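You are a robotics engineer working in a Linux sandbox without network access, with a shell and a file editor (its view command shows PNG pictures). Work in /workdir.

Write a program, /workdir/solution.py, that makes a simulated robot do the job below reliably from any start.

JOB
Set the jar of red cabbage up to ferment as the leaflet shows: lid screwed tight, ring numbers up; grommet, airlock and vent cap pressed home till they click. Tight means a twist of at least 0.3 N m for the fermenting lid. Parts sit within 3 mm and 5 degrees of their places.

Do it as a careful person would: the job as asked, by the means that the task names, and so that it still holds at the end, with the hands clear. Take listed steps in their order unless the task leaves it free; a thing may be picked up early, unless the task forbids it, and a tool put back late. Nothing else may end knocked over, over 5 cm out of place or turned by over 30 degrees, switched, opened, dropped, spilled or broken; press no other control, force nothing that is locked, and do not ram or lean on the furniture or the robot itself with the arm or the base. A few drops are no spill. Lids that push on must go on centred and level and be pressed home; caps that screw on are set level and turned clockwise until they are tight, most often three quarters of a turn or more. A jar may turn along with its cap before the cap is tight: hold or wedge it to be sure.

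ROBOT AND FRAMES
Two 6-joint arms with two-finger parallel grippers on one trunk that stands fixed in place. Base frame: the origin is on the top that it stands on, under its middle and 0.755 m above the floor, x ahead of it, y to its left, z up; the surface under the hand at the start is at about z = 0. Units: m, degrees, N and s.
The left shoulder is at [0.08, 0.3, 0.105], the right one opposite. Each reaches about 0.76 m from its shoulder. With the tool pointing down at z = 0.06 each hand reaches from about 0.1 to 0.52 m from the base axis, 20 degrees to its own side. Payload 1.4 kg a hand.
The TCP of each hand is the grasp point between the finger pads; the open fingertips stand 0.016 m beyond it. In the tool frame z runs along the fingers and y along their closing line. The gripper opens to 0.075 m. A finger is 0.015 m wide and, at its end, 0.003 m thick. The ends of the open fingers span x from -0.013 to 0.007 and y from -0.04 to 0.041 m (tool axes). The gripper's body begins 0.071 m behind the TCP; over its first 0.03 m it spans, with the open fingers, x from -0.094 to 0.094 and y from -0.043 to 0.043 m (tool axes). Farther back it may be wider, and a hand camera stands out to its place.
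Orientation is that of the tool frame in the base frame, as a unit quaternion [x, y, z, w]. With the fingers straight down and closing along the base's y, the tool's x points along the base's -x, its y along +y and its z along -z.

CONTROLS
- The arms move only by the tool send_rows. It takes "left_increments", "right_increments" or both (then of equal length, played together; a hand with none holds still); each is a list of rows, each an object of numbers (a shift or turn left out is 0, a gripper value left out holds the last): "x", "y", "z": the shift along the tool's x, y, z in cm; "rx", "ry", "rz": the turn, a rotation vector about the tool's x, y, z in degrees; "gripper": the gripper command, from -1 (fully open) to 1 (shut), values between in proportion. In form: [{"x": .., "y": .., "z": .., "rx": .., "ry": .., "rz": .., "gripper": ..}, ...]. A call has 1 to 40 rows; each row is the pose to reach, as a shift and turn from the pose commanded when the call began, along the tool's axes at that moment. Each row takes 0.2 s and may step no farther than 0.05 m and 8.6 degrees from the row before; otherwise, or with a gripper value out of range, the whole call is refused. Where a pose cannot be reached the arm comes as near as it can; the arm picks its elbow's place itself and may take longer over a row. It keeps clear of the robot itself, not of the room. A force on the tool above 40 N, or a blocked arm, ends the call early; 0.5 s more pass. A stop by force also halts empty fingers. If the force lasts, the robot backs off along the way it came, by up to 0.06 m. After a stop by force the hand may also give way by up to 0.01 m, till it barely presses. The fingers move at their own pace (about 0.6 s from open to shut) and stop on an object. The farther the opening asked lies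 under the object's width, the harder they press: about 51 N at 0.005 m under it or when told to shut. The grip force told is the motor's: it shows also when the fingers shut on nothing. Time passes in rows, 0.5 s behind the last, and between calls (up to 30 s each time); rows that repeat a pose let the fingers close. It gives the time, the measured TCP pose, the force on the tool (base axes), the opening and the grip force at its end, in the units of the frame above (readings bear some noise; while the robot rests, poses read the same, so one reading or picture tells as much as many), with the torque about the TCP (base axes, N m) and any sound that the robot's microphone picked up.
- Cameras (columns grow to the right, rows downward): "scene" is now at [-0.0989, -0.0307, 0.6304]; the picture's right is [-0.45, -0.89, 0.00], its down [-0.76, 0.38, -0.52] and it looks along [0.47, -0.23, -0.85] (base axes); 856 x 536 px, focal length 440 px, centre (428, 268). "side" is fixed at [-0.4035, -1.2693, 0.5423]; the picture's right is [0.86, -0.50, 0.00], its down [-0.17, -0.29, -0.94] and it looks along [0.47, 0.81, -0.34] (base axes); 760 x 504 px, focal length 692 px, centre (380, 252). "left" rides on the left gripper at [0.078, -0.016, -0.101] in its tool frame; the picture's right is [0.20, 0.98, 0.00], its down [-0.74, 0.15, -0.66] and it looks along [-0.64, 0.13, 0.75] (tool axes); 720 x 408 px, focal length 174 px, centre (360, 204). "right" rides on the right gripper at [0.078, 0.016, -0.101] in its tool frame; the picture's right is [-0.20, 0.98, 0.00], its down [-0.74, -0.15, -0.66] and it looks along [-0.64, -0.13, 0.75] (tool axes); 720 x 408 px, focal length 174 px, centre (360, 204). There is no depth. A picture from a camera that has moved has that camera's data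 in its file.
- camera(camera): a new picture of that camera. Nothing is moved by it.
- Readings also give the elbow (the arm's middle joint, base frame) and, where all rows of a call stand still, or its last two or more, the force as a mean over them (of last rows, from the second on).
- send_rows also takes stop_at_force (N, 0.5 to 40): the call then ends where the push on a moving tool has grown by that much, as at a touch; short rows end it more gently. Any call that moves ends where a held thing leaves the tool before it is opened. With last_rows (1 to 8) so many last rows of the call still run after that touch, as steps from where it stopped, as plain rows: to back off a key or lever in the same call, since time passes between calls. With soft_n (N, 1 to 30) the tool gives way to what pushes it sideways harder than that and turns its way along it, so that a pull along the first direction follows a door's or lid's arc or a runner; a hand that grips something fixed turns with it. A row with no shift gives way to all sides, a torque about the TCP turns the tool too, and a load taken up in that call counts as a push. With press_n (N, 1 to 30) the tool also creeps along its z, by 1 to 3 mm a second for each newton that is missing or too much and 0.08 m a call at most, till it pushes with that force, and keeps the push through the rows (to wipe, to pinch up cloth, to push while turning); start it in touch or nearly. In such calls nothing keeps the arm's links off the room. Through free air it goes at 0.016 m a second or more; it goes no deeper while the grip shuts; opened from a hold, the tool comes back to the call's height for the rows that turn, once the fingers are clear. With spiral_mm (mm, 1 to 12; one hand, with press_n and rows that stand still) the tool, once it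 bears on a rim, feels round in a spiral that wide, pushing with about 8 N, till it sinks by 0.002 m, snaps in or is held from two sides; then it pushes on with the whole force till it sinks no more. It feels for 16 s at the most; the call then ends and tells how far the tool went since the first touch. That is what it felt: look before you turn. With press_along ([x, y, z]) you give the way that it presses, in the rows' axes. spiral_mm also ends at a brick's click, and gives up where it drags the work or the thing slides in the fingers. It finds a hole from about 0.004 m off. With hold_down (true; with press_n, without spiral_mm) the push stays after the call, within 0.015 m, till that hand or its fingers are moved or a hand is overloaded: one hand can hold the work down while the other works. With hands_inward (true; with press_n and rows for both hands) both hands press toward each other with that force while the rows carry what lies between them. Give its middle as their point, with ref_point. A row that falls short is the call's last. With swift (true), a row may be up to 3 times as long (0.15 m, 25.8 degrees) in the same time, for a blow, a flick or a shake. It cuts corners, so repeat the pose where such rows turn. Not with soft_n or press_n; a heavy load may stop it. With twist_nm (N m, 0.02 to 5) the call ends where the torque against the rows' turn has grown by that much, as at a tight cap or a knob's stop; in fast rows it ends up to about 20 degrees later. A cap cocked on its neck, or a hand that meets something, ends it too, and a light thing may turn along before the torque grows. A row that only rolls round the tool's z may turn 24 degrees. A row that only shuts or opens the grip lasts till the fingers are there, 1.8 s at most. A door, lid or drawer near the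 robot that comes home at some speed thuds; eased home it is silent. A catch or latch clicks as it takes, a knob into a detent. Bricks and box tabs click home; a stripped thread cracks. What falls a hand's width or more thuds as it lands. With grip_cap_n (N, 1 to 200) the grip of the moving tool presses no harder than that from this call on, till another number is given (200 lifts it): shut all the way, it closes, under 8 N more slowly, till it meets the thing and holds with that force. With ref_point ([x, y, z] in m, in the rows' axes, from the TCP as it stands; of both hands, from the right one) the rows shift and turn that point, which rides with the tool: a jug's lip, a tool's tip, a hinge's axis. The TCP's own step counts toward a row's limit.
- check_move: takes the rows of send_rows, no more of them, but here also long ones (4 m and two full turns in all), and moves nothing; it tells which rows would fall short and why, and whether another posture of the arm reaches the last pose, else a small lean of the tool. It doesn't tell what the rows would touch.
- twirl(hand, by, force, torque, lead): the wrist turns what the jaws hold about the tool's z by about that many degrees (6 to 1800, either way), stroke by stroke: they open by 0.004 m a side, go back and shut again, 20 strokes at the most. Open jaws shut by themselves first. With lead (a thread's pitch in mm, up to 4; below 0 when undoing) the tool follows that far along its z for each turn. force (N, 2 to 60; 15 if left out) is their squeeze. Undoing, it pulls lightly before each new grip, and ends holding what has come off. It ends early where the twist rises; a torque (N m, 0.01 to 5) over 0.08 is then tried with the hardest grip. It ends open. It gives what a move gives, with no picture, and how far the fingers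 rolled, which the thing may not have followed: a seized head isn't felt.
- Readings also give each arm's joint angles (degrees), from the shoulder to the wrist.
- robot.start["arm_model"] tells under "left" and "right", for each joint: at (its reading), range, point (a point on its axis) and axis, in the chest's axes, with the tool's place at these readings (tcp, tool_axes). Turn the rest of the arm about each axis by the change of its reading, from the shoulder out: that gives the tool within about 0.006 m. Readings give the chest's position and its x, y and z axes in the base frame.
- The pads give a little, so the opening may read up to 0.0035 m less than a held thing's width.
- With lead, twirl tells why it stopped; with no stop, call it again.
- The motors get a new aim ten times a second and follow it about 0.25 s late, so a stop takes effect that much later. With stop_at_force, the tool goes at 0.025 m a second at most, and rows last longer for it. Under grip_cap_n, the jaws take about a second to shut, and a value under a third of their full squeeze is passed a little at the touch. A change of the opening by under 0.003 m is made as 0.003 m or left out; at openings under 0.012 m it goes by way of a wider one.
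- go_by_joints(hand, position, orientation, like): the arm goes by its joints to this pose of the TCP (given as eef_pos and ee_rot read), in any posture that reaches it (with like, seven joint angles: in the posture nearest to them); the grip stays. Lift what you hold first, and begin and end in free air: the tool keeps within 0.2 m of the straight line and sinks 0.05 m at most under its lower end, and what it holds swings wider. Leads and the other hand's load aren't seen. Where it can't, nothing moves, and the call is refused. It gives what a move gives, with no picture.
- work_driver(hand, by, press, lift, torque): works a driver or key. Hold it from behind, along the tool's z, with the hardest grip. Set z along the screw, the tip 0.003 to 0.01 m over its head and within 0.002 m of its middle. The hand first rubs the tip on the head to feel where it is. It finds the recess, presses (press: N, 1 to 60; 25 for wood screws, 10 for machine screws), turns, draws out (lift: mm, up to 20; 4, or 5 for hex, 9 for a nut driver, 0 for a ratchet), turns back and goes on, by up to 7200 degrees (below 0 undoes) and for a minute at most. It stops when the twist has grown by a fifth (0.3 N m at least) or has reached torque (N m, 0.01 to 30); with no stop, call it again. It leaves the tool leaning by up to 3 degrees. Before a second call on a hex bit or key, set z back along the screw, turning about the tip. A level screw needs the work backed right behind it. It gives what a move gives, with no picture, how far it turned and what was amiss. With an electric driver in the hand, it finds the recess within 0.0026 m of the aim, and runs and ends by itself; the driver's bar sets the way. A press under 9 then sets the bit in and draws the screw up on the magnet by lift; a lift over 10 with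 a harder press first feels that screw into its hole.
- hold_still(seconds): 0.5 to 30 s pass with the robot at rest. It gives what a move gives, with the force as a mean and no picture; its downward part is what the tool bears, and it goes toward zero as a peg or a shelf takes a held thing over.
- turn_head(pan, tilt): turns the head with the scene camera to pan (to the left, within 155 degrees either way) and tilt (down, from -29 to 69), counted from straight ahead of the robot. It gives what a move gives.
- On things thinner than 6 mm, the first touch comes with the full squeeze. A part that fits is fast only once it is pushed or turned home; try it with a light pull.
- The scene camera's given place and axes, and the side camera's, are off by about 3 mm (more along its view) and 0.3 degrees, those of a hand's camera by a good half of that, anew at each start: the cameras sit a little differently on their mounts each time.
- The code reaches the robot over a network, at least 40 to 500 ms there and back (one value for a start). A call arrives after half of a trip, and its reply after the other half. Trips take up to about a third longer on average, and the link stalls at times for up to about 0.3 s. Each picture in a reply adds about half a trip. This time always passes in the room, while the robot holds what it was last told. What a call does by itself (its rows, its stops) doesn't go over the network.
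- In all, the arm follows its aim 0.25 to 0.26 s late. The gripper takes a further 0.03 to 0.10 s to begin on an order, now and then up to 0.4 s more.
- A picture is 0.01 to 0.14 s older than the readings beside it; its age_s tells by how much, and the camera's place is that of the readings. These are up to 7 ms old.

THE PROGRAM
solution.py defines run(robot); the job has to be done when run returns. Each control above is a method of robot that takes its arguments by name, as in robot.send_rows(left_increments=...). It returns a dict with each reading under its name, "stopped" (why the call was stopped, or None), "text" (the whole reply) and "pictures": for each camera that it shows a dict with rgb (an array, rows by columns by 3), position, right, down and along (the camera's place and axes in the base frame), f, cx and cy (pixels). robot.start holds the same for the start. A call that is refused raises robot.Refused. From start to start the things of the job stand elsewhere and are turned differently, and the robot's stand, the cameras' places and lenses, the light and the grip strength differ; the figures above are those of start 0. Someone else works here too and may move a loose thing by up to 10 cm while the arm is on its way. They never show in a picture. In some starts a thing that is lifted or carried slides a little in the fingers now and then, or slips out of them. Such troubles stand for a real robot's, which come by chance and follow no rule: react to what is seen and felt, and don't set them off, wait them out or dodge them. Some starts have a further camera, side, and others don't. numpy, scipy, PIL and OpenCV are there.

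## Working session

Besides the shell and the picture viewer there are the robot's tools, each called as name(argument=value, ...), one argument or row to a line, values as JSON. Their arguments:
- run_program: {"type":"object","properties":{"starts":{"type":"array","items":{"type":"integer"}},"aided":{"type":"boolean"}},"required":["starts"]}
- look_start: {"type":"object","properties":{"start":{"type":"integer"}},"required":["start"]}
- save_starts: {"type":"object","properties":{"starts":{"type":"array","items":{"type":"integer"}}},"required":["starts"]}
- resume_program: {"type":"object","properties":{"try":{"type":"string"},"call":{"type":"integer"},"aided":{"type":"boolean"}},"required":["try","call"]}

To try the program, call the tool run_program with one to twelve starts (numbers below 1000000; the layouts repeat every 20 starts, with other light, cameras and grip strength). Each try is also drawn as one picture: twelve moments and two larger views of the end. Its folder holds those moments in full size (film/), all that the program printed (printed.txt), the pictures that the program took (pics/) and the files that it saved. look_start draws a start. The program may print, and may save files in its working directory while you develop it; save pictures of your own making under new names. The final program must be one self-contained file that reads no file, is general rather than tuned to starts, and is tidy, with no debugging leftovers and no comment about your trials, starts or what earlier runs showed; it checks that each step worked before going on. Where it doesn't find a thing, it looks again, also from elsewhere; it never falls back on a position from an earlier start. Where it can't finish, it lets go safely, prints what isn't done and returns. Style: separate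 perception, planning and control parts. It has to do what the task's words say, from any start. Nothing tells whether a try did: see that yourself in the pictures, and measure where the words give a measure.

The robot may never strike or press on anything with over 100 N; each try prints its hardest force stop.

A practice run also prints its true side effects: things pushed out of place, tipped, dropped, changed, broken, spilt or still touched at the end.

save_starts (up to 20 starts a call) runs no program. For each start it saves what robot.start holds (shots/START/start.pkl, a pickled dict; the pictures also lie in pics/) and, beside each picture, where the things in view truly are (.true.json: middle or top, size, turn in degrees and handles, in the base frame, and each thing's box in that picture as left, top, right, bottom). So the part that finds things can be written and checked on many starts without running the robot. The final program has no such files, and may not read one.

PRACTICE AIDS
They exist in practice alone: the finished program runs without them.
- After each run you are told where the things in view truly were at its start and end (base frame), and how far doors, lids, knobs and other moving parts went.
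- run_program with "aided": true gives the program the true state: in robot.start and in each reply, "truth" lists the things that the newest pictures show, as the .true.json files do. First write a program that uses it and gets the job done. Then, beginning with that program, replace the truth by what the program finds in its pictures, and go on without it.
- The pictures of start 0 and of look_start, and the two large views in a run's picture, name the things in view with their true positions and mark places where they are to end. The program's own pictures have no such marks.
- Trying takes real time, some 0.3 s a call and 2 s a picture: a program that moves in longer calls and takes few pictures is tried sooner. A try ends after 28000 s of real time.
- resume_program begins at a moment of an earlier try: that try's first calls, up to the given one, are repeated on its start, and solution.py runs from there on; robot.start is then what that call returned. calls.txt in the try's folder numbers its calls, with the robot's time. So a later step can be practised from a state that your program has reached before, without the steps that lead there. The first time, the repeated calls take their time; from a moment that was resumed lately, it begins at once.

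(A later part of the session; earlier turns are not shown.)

```bash
cd /workdir && cat src/p3_views.py
```

```text
# ======================================================================================
# Perception: pictures and where they were taken from
# ======================================================================================

class View:
    """A picture, the world pose of its camera, and the bodies that hide things from it."""

    def __init__(self, name, picture):
        self.name = name
        self.image = picture["rgb"].astype(np.float32)
        self.size = np.array(self.image.shape[1::-1])
        self.focal = picture["f"]
        self.centre = np.array([picture["cx"], picture["cy"]]) - 0.5
        axes = np.c_[picture["right"], picture["down"], picture["along"]]
        self.told = pose(picture["position"], Rotation.from_matrix(axes).as_matrix())
        self.T = self.told
        self.blocks = []
        self.maps = {}

    @property
    def eye(self):
        return self.T[:3, 3]

    def project(self, points, T=None):
        local = apply(inverse(self.T if T is None else T), points)
        return local[..., :2] / np.maximum(local[..., 2:], 1e-3) * self.focal + self.centre

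    def depth(self, points):
        return (points - self.eye) @ self.T[:3, 2]

    def frames(self, points, border=4):
        """Which points lie in the picture."""
        at = self.project(points)
        return (self.depth(points) > 0.02) & ((at > border) & (at < self.size - 1 - border)).all(-1)

    def sees(self, points, more=()):
        """Which points lie in the picture with nothing known in front of them."""
        seen = self.frames(points)
        for block in (*self.blocks, *more):
            seen &= ~block.hides(self.eye, points)
        return seen

    @staticmethod
    def sample(image, at):
        flat = at.reshape(-1, at.shape[-2], 2).astype(np.float32)
        values = cv2.remap(image, flat, None, cv2.INTER_LINEAR, borderMode=cv2.BORDER_REPLICATE)
        return values.reshape(at.shape[:-1] + image.shape[2:])

    def greenness(self):
        """Tells board and leaflet from the wooden table, whatever the light."""
        smooth = cv2.GaussianBlur(self.image, (0, 0), 1.0) + 4
        return np.log(smooth[..., 1] / smooth[..., 0])

    def across(self, points, runs, outs):
        """Where edges appear, and the direction in the picture that leads out across them."""
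        at = self.project(points)
        normal = unit(self.project(points + 1e-4 * runs) - at)[:, ::-1] * (1, -1)
        return at, normal * np.sign(dot(self.project(points + 1e-4 * outs) - at, normal))[:, None]

    def profiles(self, image, at, normal, offsets):
        """The image along short lines across edges, each a mean of three side by side."""
        line = at[:, None] + offsets[:, None] * normal[:, None]
        run = (normal[:, ::-1] * (1, -1))[:, None]
        return sum(self.sample(image, line + k * run) for k in (-1, 0, 1)) / 3

    def slope(self, points, normal):
        """Pixels that a point moves along the normal for each metre that it moves in the world."""
        local = apply(inverse(self.T), points)
        rate = np.c_[normal, -dot(normal, local[:, :2]) / local[:, 2]] * (self.focal / local[:, 2:])
        return rate @ self.T[:3, :3].T


def peak(score, offsets, reach):
    """The best offset of each row, between samples, favouring those near zero; and its score."""
    best = (score * np.exp(-0.5 * (offsets / reach) ** 2))[:, 1:-1].argmax(1) + 1
    before, at, after = (score[np.arange(len(score)), best + k] for k in (-1, 0, 1))
    shift = np.clip((before - after) / np.minimum(before - 2 * at + after, -1e-9) / 2, -1, 1)
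    return offsets[best] + shift * (offsets[1] - offsets[0]), np.where(at >= np.maximum(before, after) * 0.9, at, 0)


def spread_along(lines, spacing):
    """Points along lines, with each one's run, outward direction and the number of its line."""
    parts = []
    for number, (a, b, out) in enumerate(lines):
        count = max(2, int(norm(b - a) / spacing))
        parts.append((a + (b - a) * np.linspace(0.04, 0.96, count)[:, None], np.tile(unit(b - a), (count, 1)),
                      np.tile(out, (count, 1)), np.full(count, number)))
    return [np.concatenate(column) for column in zip(*parts)]


def brightness_edges(view, points, runs, outs, reach):
    """Finds where it gets darker across the given edges. Gives which were found, where, and their normals."""
    if "brightness" not in view.maps:
        view.maps["brightness"] = view.image @ np.array([0, 0.6, 0.4], np.float32)
    at, normal = view.across(points, runs, outs)
    offsets = np.arange(-reach - 1, reach + 1.1, 0.5)
    level = view.profiles(view.maps["brightness"], at, normal, offsets)
    offset, fall = peak(level[:, :-2] - level[:, 2:], offsets[1:-1], reach)
    return fall > np.maximum(3, 0.05 * level.mean(1)), at + offset[:, None] * normal, normal


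def colour_edges(view, points, runs, outs, reach):
    """The same for the edges of something dull grey against any other colour."""
    at, normal = view.across(points, runs, outs)
    offsets = np.arange(-reach - 2, reach + 2.1, 0.5)
    rgb = view.profiles(view.image, at, normal, offsets)
    grey = np.exp(-np.square(np.ptp(rgb, axis=-1) / 25) - np.square(rgb.mean(-1) / 110))
    offset, change = peak(norm(rgb[:, 5:-3] - rgb[:, 3:-5]) * grey[:, :-8], offsets[4:-4], reach)
    return change > 2.5, at + offset[:, None] * normal, normal


def find_board(view):
    """The board's rough pose in the base frame, from a picture whose pose is taken as told."""
    cell, count = 5 * MM, 300
    middle = np.array([0.3, 0.0, BOARD_TOP])
    x, y = grid(*[(np.arange(count) - count / 2) * cell] * 2)
    size = np.round(2 * BOARD_HALF[::-1] / cell).astype(int)
    green, best = view.greenness(), (0.0, None)
    green = np.clip(green - np.percentile(green, 96), -0.5, 0) + 0.25

    def summed(image, grow):
        return cv2.boxFilter(image, -1, tuple(int(s) for s in size + grow), normalize=False,
                             borderType=cv2.BORDER_CONSTANT)

    for yaw in np.arange(-90, 90, 3) * DEG:
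        frame = pose(middle) @ turn(Z, yaw)
        points = apply(frame, np.c_[x, y, 0 * x]).reshape(count, count, 3)
        level = view.sample(green, view.project(points)) * view.frames(points)
        score = (summed(level, 0) - 0.8 * (summed(level, 12) - summed(level, 0))) / size.prod()
        index = np.unravel_index(score.argmax(), score.shape)
        if score[index] > best[0]:
            best = score[index], pose(points[index] * (1, 1, 0), frame[:3, :3])
    return best[1] if best[0] > 0.08 else None


def lock_on(view, cov, rng):
    """A pose near the view's own under which the board's outline roughly fits the picture."""
    points, runs, outs, _ = spread_along(board_edges(view.eye), 15 * MM)
    seen = view.sees(points)
    if seen.sum() < 10:
        return view.T
    normal = view.across(points[seen], runs[seen], outs[seen])[1]
    green, mean, spread = view.greenness(), np.zeros(6), cov * 1.5
    for width in (16, 10, 6, 4, 3):
        steps = rng.multivariate_normal(mean, spread, 400)
        tried = pose(view.eye + steps[:, :3], Rotation.from_rotvec(steps[:, 3:]).as_matrix() @ view.T[:3, :3])
        at = view.project(points[seen], tried)
        framed = ((at > 0) & (at < view.size)).all(-1)
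        smooth = cv2.GaussianBlur(green, (0, 0), width / 3)
        step = view.sample(smooth, at - width / 2 * normal) - view.sample(smooth, at + width / 2 * normal)
        score = np.where(framed, np.clip(step, -0.2, 0.5), 0.15).mean(1) - 0.002 * dot(steps, steps @ np.linalg.inv(cov))
        elite = steps[np.argsort(-score)[:30]]
        mean, spread = elite.mean(0), np.cov(elite.T) + 0.1 * spread
    return nudged(view.T, mean)


def fit_lines(view, lines_from, find_edges, spacing, guess, cov, reaches):
    """Moves the view to where known lines fall on edges of its picture. Gives the share of them
    that fit and the normal equations for a further step."""
    prior = np.linalg.inv(cov)
    for reach in reaches:
        edges = spread_along(lines_from(view.eye), spacing)
        seen = view.sees(edges[0])
        if seen.sum() < 15:
            return 0.0, None, None
        points, runs, outs, line = (column[seen] for column in edges)
        found, target, normal = find_edges(view, points, runs, outs, reach)
        variance = 0.6 ** 2 + 0.25 ** 2 * np.bincount(line)[line]
        for again in (True, True, True, False):
            misses = dot(target - view.project(points), normal)
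            slope = view.slope(points, normal)
            rows = -np.c_[slope, np.cross(points - view.eye, slope)]
            weight = found * robust_weight(misses, 0.45 * reach) / variance
            information, pull = rows.T @ (rows * weight[:, None]), rows.T @ (weight * misses)
            if again:
                view.T = nudged(view.T, np.linalg.solve(information + prior, pull + prior @ difference(guess, view.T)))
    return np.mean(found & (np.abs(misses) < 0.7)), information, pull


def localise(view, model, reading, rng):
    """Sets the view's pose from the fixed edges in it and teaches the camera's model what they show."""
    guess, cov = model.predict(reading)
    doubt = np.sqrt(np.diag(cov))
    view.T, cov = guess, cov + spread_of(2 * MM, 0.3 * DEG)
    if (doubt[3:].max() + doubt[:3].max() / 0.3) * view.focal > 4:
        view.T = lock_on(view, cov, rng)
    view.fit, information, pull = fit_lines(view, board_edges, brightness_edges, 8 * MM, guess, cov, (6, 4, 3, 2))
    if view.fit > 0.5:
        model.learn(lambda state: model.camera(reading, state), view.T, information, pull)
    view.T, view.cov = model.predict(reading)
    view.cov = 2 * view.cov + spread_of(0.4 * MM, 0.08 * DEG)


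def check_mount(view, model):
    """Teaches an arm's model how its camera is mounted, from the open fingers in the picture."""
    view, guess = copy.copy(view), model.lens()
    view.T, view.blocks = guess, []
    cov = model.first_cov[model.MOUNT, model.MOUNT] * 1.5
    share, information, pull = fit_lines(view, finger_edges, colour_edges, 1.5 * MM, guess, cov, (10, 7, 5, 3, 2))
    if share > 0.7:
        model.learn(model.mounting, view.T, information / 3, pull / 3)


def board_gain(view):
    """Gains for red, green and blue that give the board its own colour, if enough of it is seen."""
    x, y = grid(np.linspace(-1, 1, 12) * (BOARD_HALF[X] - 0.01), np.linspace(-1, 1, 30) * (BOARD_HALF[Y] - 0.01))
    points = np.c_[x, y, np.full(len(x), BOARD_TOP)]
    points = points[view.sees(points)]
    if len(points) < 30:
        return None
    colours = view.sample(view.image, view.project(points)) + 1
    level = colours.mean(1, keepdims=True)
    colour = np.median(colours / level, 0) * np.percentile(level, 65)
    return (BOARD_COLOUR / colour).astype(np.float32)


class Sight:
    """Turns pictures into views with known poses and even colours."""

    def __init__(self, arms, start_pictures):
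        self.arms = arms
        self.lenses = {side: View(side, start_pictures[side]) for side in SIDES}
        self.base, self.models = None, {}
        self.gains = {name: [] for name in (*SIDES, "scene")}
        self.rng = np.random.default_rng(0)

    def anchor(self, picture):
        """Fixes the world frame to the board in a scene picture. Tells whether that worked."""
        view = View("scene", picture)
        board = find_board(view)
        if board is None:
            return False
        model = HeadModel(inverse(board))
        model.cov *= 9
        view.T, view.blocks = model.predict(view.told)[0], [HOLDER, CABBAGE, GLASS]
        localise(view, model, view.told, self.rng)
        if view.fit < 0.5:
            return False
        board = view.told @ inverse(view.T)
        base = inverse(pose(board[:3, 3] * (1, 1, 0)) @ turn(Z, np.arctan2(board[1, 0], board[0, 0])))
        self.base = base
        self.models = {side: ArmModel(self.arms[side], base, self.lenses[side].told) for side in SIDES}
        self.models["scene"] = HeadModel(base)
        return True

    def view(self, name, picture, joints, openings, things=()):
        view, model = View(name, picture), self.models[name]
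        reading = model.expect(view.told if name == "scene" else joints[name])

        def opaque():
            arms = [self.models[side].blocks(joints[side], openings[side], side != name) for side in SIDES]
            return [HOLDER, CABBAGE, *arms[0], *arms[1]]

        if name != "scene" and openings[name] > FULL_OPENING - 1 * MM:
            check_mount(view, model)
        view.blocks = [*opaque(), GLASS, *things]
        localise(view, model, reading, self.rng)
        gain = board_gain(view) if view.fit > 0.5 else None
        if gain is not None:
            self.gains[name].append(gain)
        if self.gains[name]:
            view.image = view.image * np.median(self.gains[name], 0)
        view.blocks = opaque()
        return view
```

```bash
cd /workdir && cat src/p4_parts.py
```

```text
# ======================================================================================
# Perception: finding and measuring the parts
# ======================================================================================

SWELL = 0.5  # Pixels by which blur and shading may make a whole outline look wider or narrower.
ALOFT = 70 * MM  # A part whose middle is higher than this lies in or on the jar.


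def likeness(part, rgb):
    """How much (0 to 1) colours look like the part rather than like its surroundings."""
    colours = Colour.of(rgb)
    other = np.minimum(np.minimum(*[ground.misfit(colours) for ground in GROUNDS]) + 1, 14)
    return 1 / (1 + np.exp(np.minimum((part.colour.misfit(colours) - other) / 2, 30)))


class Edges:
    """The edges of a part that should show in a view, and where in the picture they are found."""

    def __init__(self, part, T, view, others, reach):
        self.view = view
        edges = part.shape.outline(T, view.eye)
        seen = view.sees(edges[0], others)
        points, runs, outs, self.outer = (column[seen] for column in edges)
        self.shown = seen[edges[3]].mean()
        if not self.shown:
            return
        self.local = apply(inverse(T), points)
        at, self.normal = view.across(points, runs, outs)
        self.pixel = view.depth(T[:3, 3]) / view.focal
        self.reach = max(2.0, reach / self.pixel)
        step = max(0.5, self.reach / 30)
        band = int(np.clip(2 * MM / self.pixel, 2.5, 6) / step + 1.5)
        offsets = np.arange(-np.ceil(self.reach / step) - band - 1, np.ceil(self.reach / step) + band + 1.5) * step
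        rgb = view.profiles(view.image, at, self.normal, offsets)
        like = np.cumsum(likeness(part, rgb), 1)
        inside = (like[:, band - 1:-band - 1] - like[:, :-2 * band]) / (band - 1)
        outside = (like[:, 2 * band:] - like[:, band + 1:1 - band]) / (band - 1)
        change = norm(rgb[:, 2:] - rgb[:, :-2])[:, band - 1:1 - band]
        fitting = np.where(self.outer[:, None], (0.4 + 0.6 * inside) * (1 - 0.4 * outside),
                           0.25 + 0.5 * np.maximum(inside, outside))
        self.offsets = offsets[band:-band]
        self.score = np.sqrt(change / (change + 40)) * fitting
        offset, strength = peak(np.sqrt(change) * fitting, self.offsets, 0.8 * self.reach)
        self.target = at + offset[:, None] * self.normal
        self.trust = np.clip(strength / 1.2 - 0.7, 0, 1)
        self.contrast = (inside - outside)[:, inside.shape[1] // 2]

    def rate(self, T, steps, blur):
        """How well the picture's edges would agree with the part after each of many steps from pose T."""
        shifts = steps @ self.equations(T)[1][:, :6].T
        step = self.offsets[1] - self.offsets[0]
        score = cv2.GaussianBlur(self.score.astype(np.float32), (0, 1), blur / self.pixel / step)
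        index = np.clip((shifts - self.offsets[0]) / step + 0.5, 0, len(self.offsets) - 1).astype(int)
        return score[np.arange(len(score)), index].mean(1) * self.shown

    def equations(self, T):
        """Misses in pixels, and their change with the part's pose and with the camera's."""
        points = apply(T, self.local)
        slope = self.view.slope(points, self.normal)
        rows = np.c_[slope, np.cross(points - T[:3, 3], slope), -slope, np.cross(slope, points - self.view.eye)]
        return dot(self.target - self.view.project(points), self.normal), rows


class Sighting:
    """Where a part is taken to be, and how well pictures bear that out.

    `match` is the share of its outline that has the part's colour on the inside only, `sharp` the
    share that lies on an edge of the picture, and `shown` how many whole outlines were in sight.
    `seen` is its pose with the error of one camera's pose left in, so that it cancels for that hand.
    For a part that is `held`, `cov` is the doubt of how it lies in that hand.
    """

    def __init__(self, part, T, cov, held=False):
        self.part, self.T, self.seen, self.cov, self.held = part, T, T, cov, held
        self.match = self.sharp = self.shown = self.surprise = 0.0
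        self.views, self.ends_told = [], False

    @property
    def place(self):
        return self.T[:3, 3]

    @property
    def axis(self):
        return self.T[:3, 2]

    @property
    def solid(self):
        return Solid(self.part.shape, self.T)

    @property
    def quality(self):
        return (0.4 * self.match + 0.6 * self.sharp) * min(1.0, 0.5 + self.shown / 2)

    def judge(self, found):
        self.edges = found  # DEV
        if found:
            weights = [edges.shown / edges.pixel for edges in found]
            fits = [edges.trust * (np.abs(edges.equations(self.T)[0]) < 0.9) for edges in found]
            self.shown = sum(edges.shown for edges in found)
            self.match = np.average([edges.contrast[edges.outer].mean() for edges in found], weights=weights)
            self.sharp = np.average([fit.mean() for fit in fits], weights=weights)


def roughly(guess, views, others=()):
    """The pose, of those that the guess allows, at which most of the part's edges show in the views."""
    rng = np.random.default_rng(0)
    found = [Edges(guess.part, guess.T, view, others, 14 * MM) for view in views]
    found = [edges for edges in found if edges.shown > 0.08]
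    mean, spread, prior = np.zeros(6), guess.cov, np.linalg.inv(guess.cov)
    for blur in (1.2, 0.8, 0.5) if found else ():
        steps = rng.multivariate_normal(mean, spread, 700)
        score = sum(edges.rate(guess.T, steps, blur * MM) for edges in found) / sum(edges.shown for edges in found)
        elite = steps[np.argsort(0.002 * dot(steps, steps @ prior) - score)[:15]]
        mean, spread = elite[:8].mean(0), np.cov(elite.T) + 0.1 * spread
    return Sighting(guess.part, nudged(guess.T, mean), guess.cov)


def fit_parts(guesses, views, others=(), reaches=(3, 2, 1.2, 1), starts=()):
    """Fits the poses of parts, and of the cameras too, to the parts' edges in the views. It begins at
    the guesses and the views' poses, or at the starts. The first part may ride with the first camera."""
    sightings = [Sighting(guess.part, guess.T, guess.cov) for guess in guesses]
    cameras = [copy.copy(view) for view in views]
    unknowns, firsts = sightings + cameras, list(guesses) + list(views)
    for unknown, T in zip(unknowns, starts):
        unknown.T = T
    prior, links = block_diag(*[np.linalg.inv(first.cov) for first in firsts]), np.eye(6 * len(firsts))
    if guesses[0].held:
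        links[:6, 6 * len(guesses):6 * len(guesses) + 6] = -carried(guesses[0].place - views[0].eye)

    def strays():
        aims = [first.T for first in firsts]
        if guesses[0].held:
            aims[0] = cameras[0].T @ inverse(views[0].T) @ aims[0]
        return np.concatenate([difference(aim, now.T) for aim, now in zip(aims, unknowns)])

    for reach in reaches:
        found = []
        for i, sighting in enumerate(sightings):
            rest = [other.solid for other in sightings if other is not sighting] + list(others)
            for j, camera in enumerate(cameras, len(sightings)):
                edges = Edges(sighting.part, sighting.T, camera, rest, reach * MM)
                if edges.shown > 0.08:
                    found.append((sighting, edges, np.r_[6 * i:6 * i + 6, 6 * j:6 * j + 6]))
        for _ in range(3):
            information, pull = links.T @ prior @ links, links.T @ prior @ strays()
            for sighting, edges, index in found:
                misses, rows = edges.equations(sighting.T)
                weight = edges.trust * robust_weight(misses, 0.6 * edges.reach) / (0.4 * edges.reach) ** 2
                outer = weight * edges.outer
                weights = np.diag(weight) - np.outer(outer, outer) / (outer.sum() + SWELL ** -2)
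                information[np.ix_(index, index)] += rows.T @ weights @ rows
                pull[index] += rows.T @ weights @ misses
            for unknown, step in zip(unknowns, np.linalg.solve(information, pull).reshape(-1, 6)):
                unknown.T = nudged(unknown.T, step)
    cov = np.linalg.inv(information)
    for i, sighting in enumerate(sightings):
        sighting.judge([edges for owner, edges, _ in found if owner is sighting])
        sighting.cov, sighting.surprise = cov[6 * i:6 * i + 6, 6 * i:6 * i + 6], strays() @ prior @ strays()
        sighting.seen, sighting.views = views[0].T @ inverse(cameras[0].T) @ sighting.T, cameras
    return sightings


def aligned(view, marks, others):
    """The view, shifted across its line of sight to where the most edges of some landmarks show."""
    shifts = np.transpose(grid(*[np.arange(-7, 7.1, 0.5) * MM] * 2))
    steps = np.c_[shifts @ along_axis(view.eye, marks[-1].place - view.eye)[:3, :2].T, np.zeros((len(shifts), 3))]
    score, shown = 0, 1e-9
    for mark in marks:
        edges = Edges(mark.part, mark.T, view, [other.solid for other in marks if other is not mark] + others, 9 * MM)
        if edges.shown > 0.08:
            score, shown = score + edges.rate(mark.T, steps, 0.6 * MM), shown + edges.shown
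    view = copy.copy(view)
    view.T = nudged(view.T, -steps[(score / shown - 0.002 * np.square(norm(shifts) / (2 * MM))).argmax()])
    return view


def gauge(guess, marks, views, others):
    """Fits a part together with landmarks on the jar, which set the frame. The cameras may be off by
    more than they think, and the part by more than its guess allows, so the fit is begun thrice."""
    def merit(sightings):
        weights = [mark.shown + 0.01 for mark in sightings[1:]]
        return (sightings[0].quality + np.average([mark.sharp for mark in sightings[1:]], weights=weights)
                - 0.002 * sightings[0].surprise)

    views = [copy.copy(view) for view in views]
    for view in views:
        view.cov = view.cov + spread_of(1.5 * MM, 0.15 * DEG)
    shifted = [aligned(view, marks, [guess.solid] + others) for view in views]
    start = shifted[0].T @ inverse(views[0].T) @ guess.T if guess.held else guess.T
    wide = Sighting(guess.part, guess.T, 9 * guess.cov, guess.held)
    rough = roughly(Sighting(guess.part, start, wide.cov), shifted, [mark.solid for mark in marks] + others)
    rest = [known.T for known in marks + shifted]
    tries = [fit_parts([first] + marks, views, others, reaches, starts) for first, reaches, starts in (
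        (guess, (4, 3, 2, 1.2, 1), ()), (guess, (3, 2, 1.2, 1), [start] + rest), (wide, (3, 2, 1.2, 1), [rough.T] + rest))]
    say("    merits", np.array([merit(sightings) for sightings in tries]))  # DEV
    return tries[np.argmax([merit(sightings) - handicap for sightings, handicap in zip(tries, (0, 0, 0.06))])]


def sunk_float(views):
    """The pose of the float, if it shows pale yellow through the airlock's wall near its place."""
    T = home(FLOAT)
    steps = np.transpose(grid(*[np.arange(-4, 4.1, 0.4) * MM] * 2, np.arange(-3, 3.1, 0.75) * MM))
    falls = []
    for view in views:
        points, runs, outs, outer = FLOAT.shape.outline(T, view.eye)
        used = outer & view.sees(points) & (points[:, Z] > T[Z, 3] - 6 * MM)
        if used.any():
            smooth = cv2.GaussianBlur(view.image, (0, 0), 0.7) + 6
            yellow = np.log(smooth[..., :2].mean(-1) / smooth[..., 2])
            band = view.across(points[used], runs[used], outs[used])[1] * MM * view.focal / view.depth(T[:3, 3])
            at = view.project(points[used] + steps[:, None])
            falls.append(np.clip(view.sample(yellow, at - band) - view.sample(yellow, at + band), -0.1, 0.15))
    score = np.hstack(falls).mean(1) if falls else np.zeros(len(steps))
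    say("    sunk float %.3f" % score.max(), steps[score.argmax()] / MM)  # DEV
    return pose(steps[score.argmax()]) @ T if score.max() > 0.035 else None


def toppled(shape, T, inset):
    """The pose near T in which a shape lies still on the board, on the table or across the board's edge.
    Where it is nearly in balance, its tilt is left as it is."""
    axis, centre = T[:3, Z], apply(T, [shape.centre_of_mass])[0]
    hinge = unit(np.cross(UP, axis))
    if abs(axis[Z]) > np.cos(35 * DEG):
        hinge = np.eye(3)[1 - (np.abs(centre[:2]) - BOARD_HALF).argmax()]
    outward = np.cross(hinge, UP)
    tilt, changes = np.round(np.arctan2(axis @ outward, axis[Z]) / DEG) * DEG, np.arange(-12, 13) * DEG
    for _ in range(3):
        poses = pose(centre, np.c_[outward, hinge, UP]) @ turn(Y, tilt + changes) @ pose(-shape.centre_of_mass)
        points = apply(poses, shape.surface)
        lifts = (ground(points, inset) - points[..., Z]).max(1)
        best = (lifts + 0.13 * shape.radius * np.abs(changes)).argmin()
        tilt += changes[best]
        if abs(changes[best]) < changes[-1]:
            break
    return pose(UP * lifts[best]) @ poses[best]


def settled(part, T):
    """The same for a part whose place is known only so well that it may be just on the board's edge or just off it."""
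    near_edge = abs((np.abs(T[:2, 3]) - BOARD_HALF).max()) < part.shape.reach + 4 * MM
    return min((toppled(part.shape, T, inset * MM) for inset in ((-2, 3) if near_edge else (0,))),
               key=lambda S: abs(S[Z, 3] - T[Z, 3]) + part.shape.radius * angle_between(S[:3, Z], T[:3, Z]))


def rested(part, T, slack=4 * MM):
    """A guess that a part lies still near a pose. On even ground, that fixes its height and tilt."""
    T = settled(part, T)
    even = np.ptp(ground(apply(T, part.shape.corners * 1.1))) < 1 * MM
    height, tilt = (0.4 * MM, 0.6 * DEG) if even else (1.2 * MM, 2.5 * DEG)
    return Sighting(part, T, spread_of((slack, slack, height), (tilt, tilt, 8 * DEG)))


def ways_to_rest(part, spot):
    """Poses in which a part can rest near a spot, each with its handicap. On the jar it may lie anyhow."""
    if spot[Z] > ALOFT:
        return [(along_axis(spot, Shape.revolve((np.sin(tilt), np.cos(tilt)), heading)), 0.02 * tilt)
                for tilt in TURNS[:37:6] for heading in (circle(1, 0.5) if np.sin(tilt) > 0.1 else [0])]
    beyond = np.abs(spot[:2]) - BOARD_HALF
    shifts = (0, -12 * MM, 12 * MM) if -12 * MM < beyond.max() < part.shape.reach + 12 * MM else (0,)
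    outward = np.eye(3)[beyond.argmax()] * np.sign(spot)
    found = []
    for tilt, handicap in part.rests.items():
        for heading in np.arange(16 if np.sin(tilt) > 0.1 else 1) * np.pi / 8:
            axis, ways = Shape.revolve((np.sin(tilt), np.cos(tilt)), heading), []
            for shift in shifts:
                way = settled(part, along_axis(spot + shift * outward - axis * part.shape.centre_of_mass[Z], axis))
                if all(abs(way[Z, 3] - other[Z, 3]) > 3 * MM for other in ways):
                    ways.append(way)
            found += [(way, handicap) for way in ways]
    return found


def likeness_map(part, view):
    if part not in view.maps:
        view.maps[part] = likeness(part, cv2.GaussianBlur(view.image, (0, 0), 0.8)).astype(np.float16)
    return view.maps[part].astype(np.float32)


def covering(part, T, views, maps, others):
    """A pose shifted to where the part's outline best encloses its colour, and how well it does."""
    steps = np.arange(-18, 19, 3) * MM
    shifts = np.transpose(grid(*[steps[3:-3]] * 3) if T[Z, 3] > ALOFT else grid(steps, steps, [0]))
    score, shown = np.zeros(len(shifts)), 0.5
    for view, like in zip(views, maps):
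        points, runs, outs, outer = part.shape.outline(T, view.eye)
        seen = outer & view.sees(points, others)
        if seen.any():
            band = view.across(points[seen], runs[seen], outs[seen])[1] * 2.5 * MM * view.focal / view.depth(T[:3, 3])
            at = view.project(points[seen] + shifts[:, None])
            score += (view.sample(like, at - band) - view.sample(like, at + band)).sum(1) / outer.sum()
            shown += seen.sum() / outer.sum()
    return pose(shifts[score.argmax()]) @ T, score.max() / shown


def blobs(part, view):
    """Spots on the table where the view shows a patch of about the part's colour and size."""
    mask = (likeness_map(part, view) > 0.5).astype(np.uint8)
    mask = cv2.morphologyEx(cv2.morphologyEx(mask, cv2.MORPH_CLOSE, np.ones((3, 3))), cv2.MORPH_OPEN, np.ones((3, 3)))
    _, _, stats, centres = cv2.connectedComponentsWithStats(mask)
    rays = np.c_[(centres[1:] - view.centre) / view.focal, np.ones(len(centres) - 1)]
    depth = (BOARD_TOP + 6 * MM - view.eye[2]) / np.minimum(rays @ view.T[2, :3], -1e-3)
    spots = view.eye + depth[:, None] * rays @ view.T[:3, :3].T
    area = stats[1:, cv2.CC_STAT_AREA] * (depth / view.focal) ** 2 / norm(rays)
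    share = area / (np.pi * part.shape.radius * max(part.shape.radius, part.shape.height / 2))
    fits = (share > 0.2) & (share < 2.5) & (np.abs(spots[:, :2]) < WORK_AREA).all(1) & view.sees(spots, SCREENS[1:])
    return spots[fits], np.exp(-np.log(share[fits]) ** 2)


def sharpest(views, point, count, others=()):
    """The views that show a point best, each from another direction."""
    points = point + np.r_[np.eye(3), -np.eye(3)[:2]] * 12 * MM
    worth = np.array([view.sees(points, others).mean() ** 2 * view.focal / norm(point - view.eye) * (view.fit > 0.5)
                      for view in views]) * np.linspace(0.8, 1, len(views))
    rays = np.array([view.eye - point for view in views])
    chosen = []
    while len(chosen) < count and worth.any():
        chosen.append(worth.argmax())
        worth *= np.clip(angle_between(rays, rays[chosen[-1]]) / (30 * DEG) - 0.1, 0, 1)
    return [views[i] for i in chosen]


def fit_resting(start, views, others):
    """The best fit near a start of a part that lies still. It may lean on something else, though seldom."""
    part, lying = start.part, start
    leaning = fit_parts([Sighting(part, start.T, spread_of(5 * MM, 8 * DEG))], views, others)[0]
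    if start.place[Z] > ALOFT:
        return leaning
    for reaches in ((3, 2), (2, 1.2, 1)):
        lying = fit_parts([rested(part, lying.T)], views, others, reaches)[0]
    return leaning if leaning.quality > lying.quality + 0.15 and len(views) > 1 else lying


def right_way_round(part, T, view):
    """How strongly a view bears out (above zero) or belies which end of the float or ring is its top.
    The float's underside has a dark bore, and the ring's top has white numbers."""
    facing = unit(view.eye - T[:3, 3]) @ T[:3, Z]
    detail = abs(facing) * MM * view.focal / view.depth(T[:3, 3])
    radii, around = grid(np.array((2, 3.5, 5, 6, 8.5) if part is FLOAT else (19.5, 20.5, 21.5, 22.5, 23)) * MM, circle(1, 0.13))
    points = apply(T, Shape.revolve(np.c_[radii, np.full(len(radii), np.sign(facing) * part.shape.height / 2)], around))
    if detail < (0.3 if part is FLOAT else 0.6) or view.sees(points).mean() < 0.9:
        return 0.0
    red, green, blue = view.sample(view.image, view.project(points)).T + 1
    if part is FLOAT:
        bore = radii < 7 * MM
        top = np.percentile((red + green)[bore], 15) / np.median((red + green)[~bore]) - 0.67
    else:
        top = np.ptp(np.percentile(np.log((red + 5) / (blue + 5)), (30, 95))) - 0.22
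    return np.sign(facing) * detail * np.clip(top, -0.2, 0.2)


def righted(sighting, known=None):
    """The sighting, turned end over end if its views, or else an earlier sighting, call for that."""
    if sighting.part in (FLOAT, RING):
        vote = sum(right_way_round(sighting.part, sighting.T, view) for view in sighting.views)
        if known and known.ends_told:
            vote += 0.04 * sighting.axis @ known.axis
        if vote < -0.02:
            sighting.T, sighting.seen = sighting.T @ turn(X, np.pi), sighting.seen @ turn(X, np.pi)
        sighting.ends_told = abs(vote) > 0.02
    return sighting


def examine(part, views, spot, others):
    """The best fit of a part that rests near a spot, whichever way it lies."""
    maps = [cv2.GaussianBlur(likeness_map(part, view), (0, 0), max(0.5, 1.2 * MM * view.focal / view.depth(spot)))
            for view in views]
    ways = [(*covering(part, T, views, maps, others), handicap) for T, handicap in ways_to_rest(part, spot)]
    tried, fits = [], []
    for T, _, handicap in sorted(ways, key=lambda way: way[2] - way[1]):
        if len(tried) < 7 and sum(angle_between(T[:3, Z], axis) < 30 * DEG for axis in tried) < 3:
            tried.append(T[:3, Z])
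            cov = spread_of(2.5 * MM, 10 * DEG) if spot[Z] > ALOFT else rested(part, T, 3 * MM).cov
            start = roughly(Sighting(part, T, cov), views, others)
            fits.append((fit_resting(start, views, others), handicap))
    return righted(max(fits, key=lambda fit: fit[0].quality - fit[1])[0])


def search(part, views, others=(), ruled_out=()):
    """The best sighting of a part that rests anywhere on the table but at some spots, or None."""
    spots, worth = (np.concatenate(column) for column in zip(*[blobs(part, view) for view in views]))
    for body in others:
        worth = worth * (body.distance(spots) > 0)
    for spot in ruled_out:
        worth = worth * (norm(spots - spot) > 25 * MM)
    best = None
    for _ in range(5):
        near = norm(spots[:, None] - spots) < 15 * MM
        if not worth.any() or (best and best.quality > 0.7):
            break
        group = near[(near @ worth * (worth > 0)).argmax()]
        spot = np.average(spots[group], 0, worth[group])
        worth, chosen = worth * ~group, sharpest(views, spot, 4, others)
        sighting = chosen and examine(part, chosen, spot, others)
        if sighting and sighting.quality > (best.quality if best else 0.3):
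            best = sighting
    return best


def search_jar(part, views, others):
    """The best sighting of a part that has fallen into its place or come to rest anyhow in or on the jar."""
    def merit(sighting):
        gap = min(body.distance(apply(sighting.T, part.shape.surface)).min() for body in (JAR_WALL, *others))
        return sighting.quality - 0.05 * np.clip(abs(gap) / MM - 2, 0, 6)

    across, top = np.arange(-48, 49, 4) * MM, home(part)[Z, 3] + 55 * MM
    spots = np.transpose(grid(across, across, np.arange(95 * MM, top, 4 * MM)))
    spots = spots[(norm(spots[:, :2]) < 50 * MM) & np.all([body.distance(spots) > 0 for body in others], 0)]
    score = np.zeros(len(spots))
    for view in views:
        like, size = likeness_map(part, view), 0.4 * part.shape.reach * view.focal / view.depth(home(part)[:3, 3])
        patches = cv2.GaussianBlur(like, (0, 0), size) - cv2.GaussianBlur(like, (0, 0), 3 * size)
        score += view.sample(patches, view.project(spots)[:, None])[:, 0] * view.sees(spots)
    seated = Sighting(part, pose(2 * MM * UP) @ home(part), spread_of(np.array([2, 2, 4]) * MM, 3 * DEG))
    best = righted(fit_resting(roughly(seated, views, others), views, others))
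    to_beat = merit(best) + 0.08 * (norm(best.place - seated.place) < 6 * MM)
    for _ in range(3):
        spot = spots[score.argmax()]
        score[norm(spots - spot) < 14 * MM] = -np.inf
        sighting = examine(part, views, spot, others)
        if merit(sighting) > to_beat:
            best, to_beat = sighting, merit(sighting)
    return best if merit(best) > 0.4 else None


def look_over(known, view, earlier, others):
    """Fits a resting part anew in a fresh view together with earlier ones. Gives None if the fresh
    view shows that it is no longer there."""
    part, views = known.part, [view] + earlier
    guess = Sighting(part, known.T, spread_of(np.array([5, 5, 0.5]) * MM, np.array([1, 1, 6]) * DEG))
    alone = fit_parts([roughly(guess, [view], others)], [view], others)[0]
    joint = max((fit_resting(start, views, others) for start in (known, alone)), key=lambda fit: fit.quality)
    if joint.quality < 0.7:
        afresh = examine(part, views, known.place, others)
        joint = afresh if afresh.quality > joint.quality + 0.06 else joint
    fresh = fit_parts([Sighting(part, joint.T, spread_of(0.2 * MM, 0.2 * DEG))], joint.views[:1], others, (1,))[0]
    known.debug = "fresh %.2f alone %.2f sh %.1f surprise %.0f" % (fresh.quality, alone.quality, alone.shown, joint.surprise)  # DEV
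    if alone.shown < 0.25 or (fresh.quality > max(0.25, alone.quality - 0.2) and joint.surprise < 40):
        return righted(joint, known)
    return righted(alone, known) if alone.quality > 0.55 else None
```

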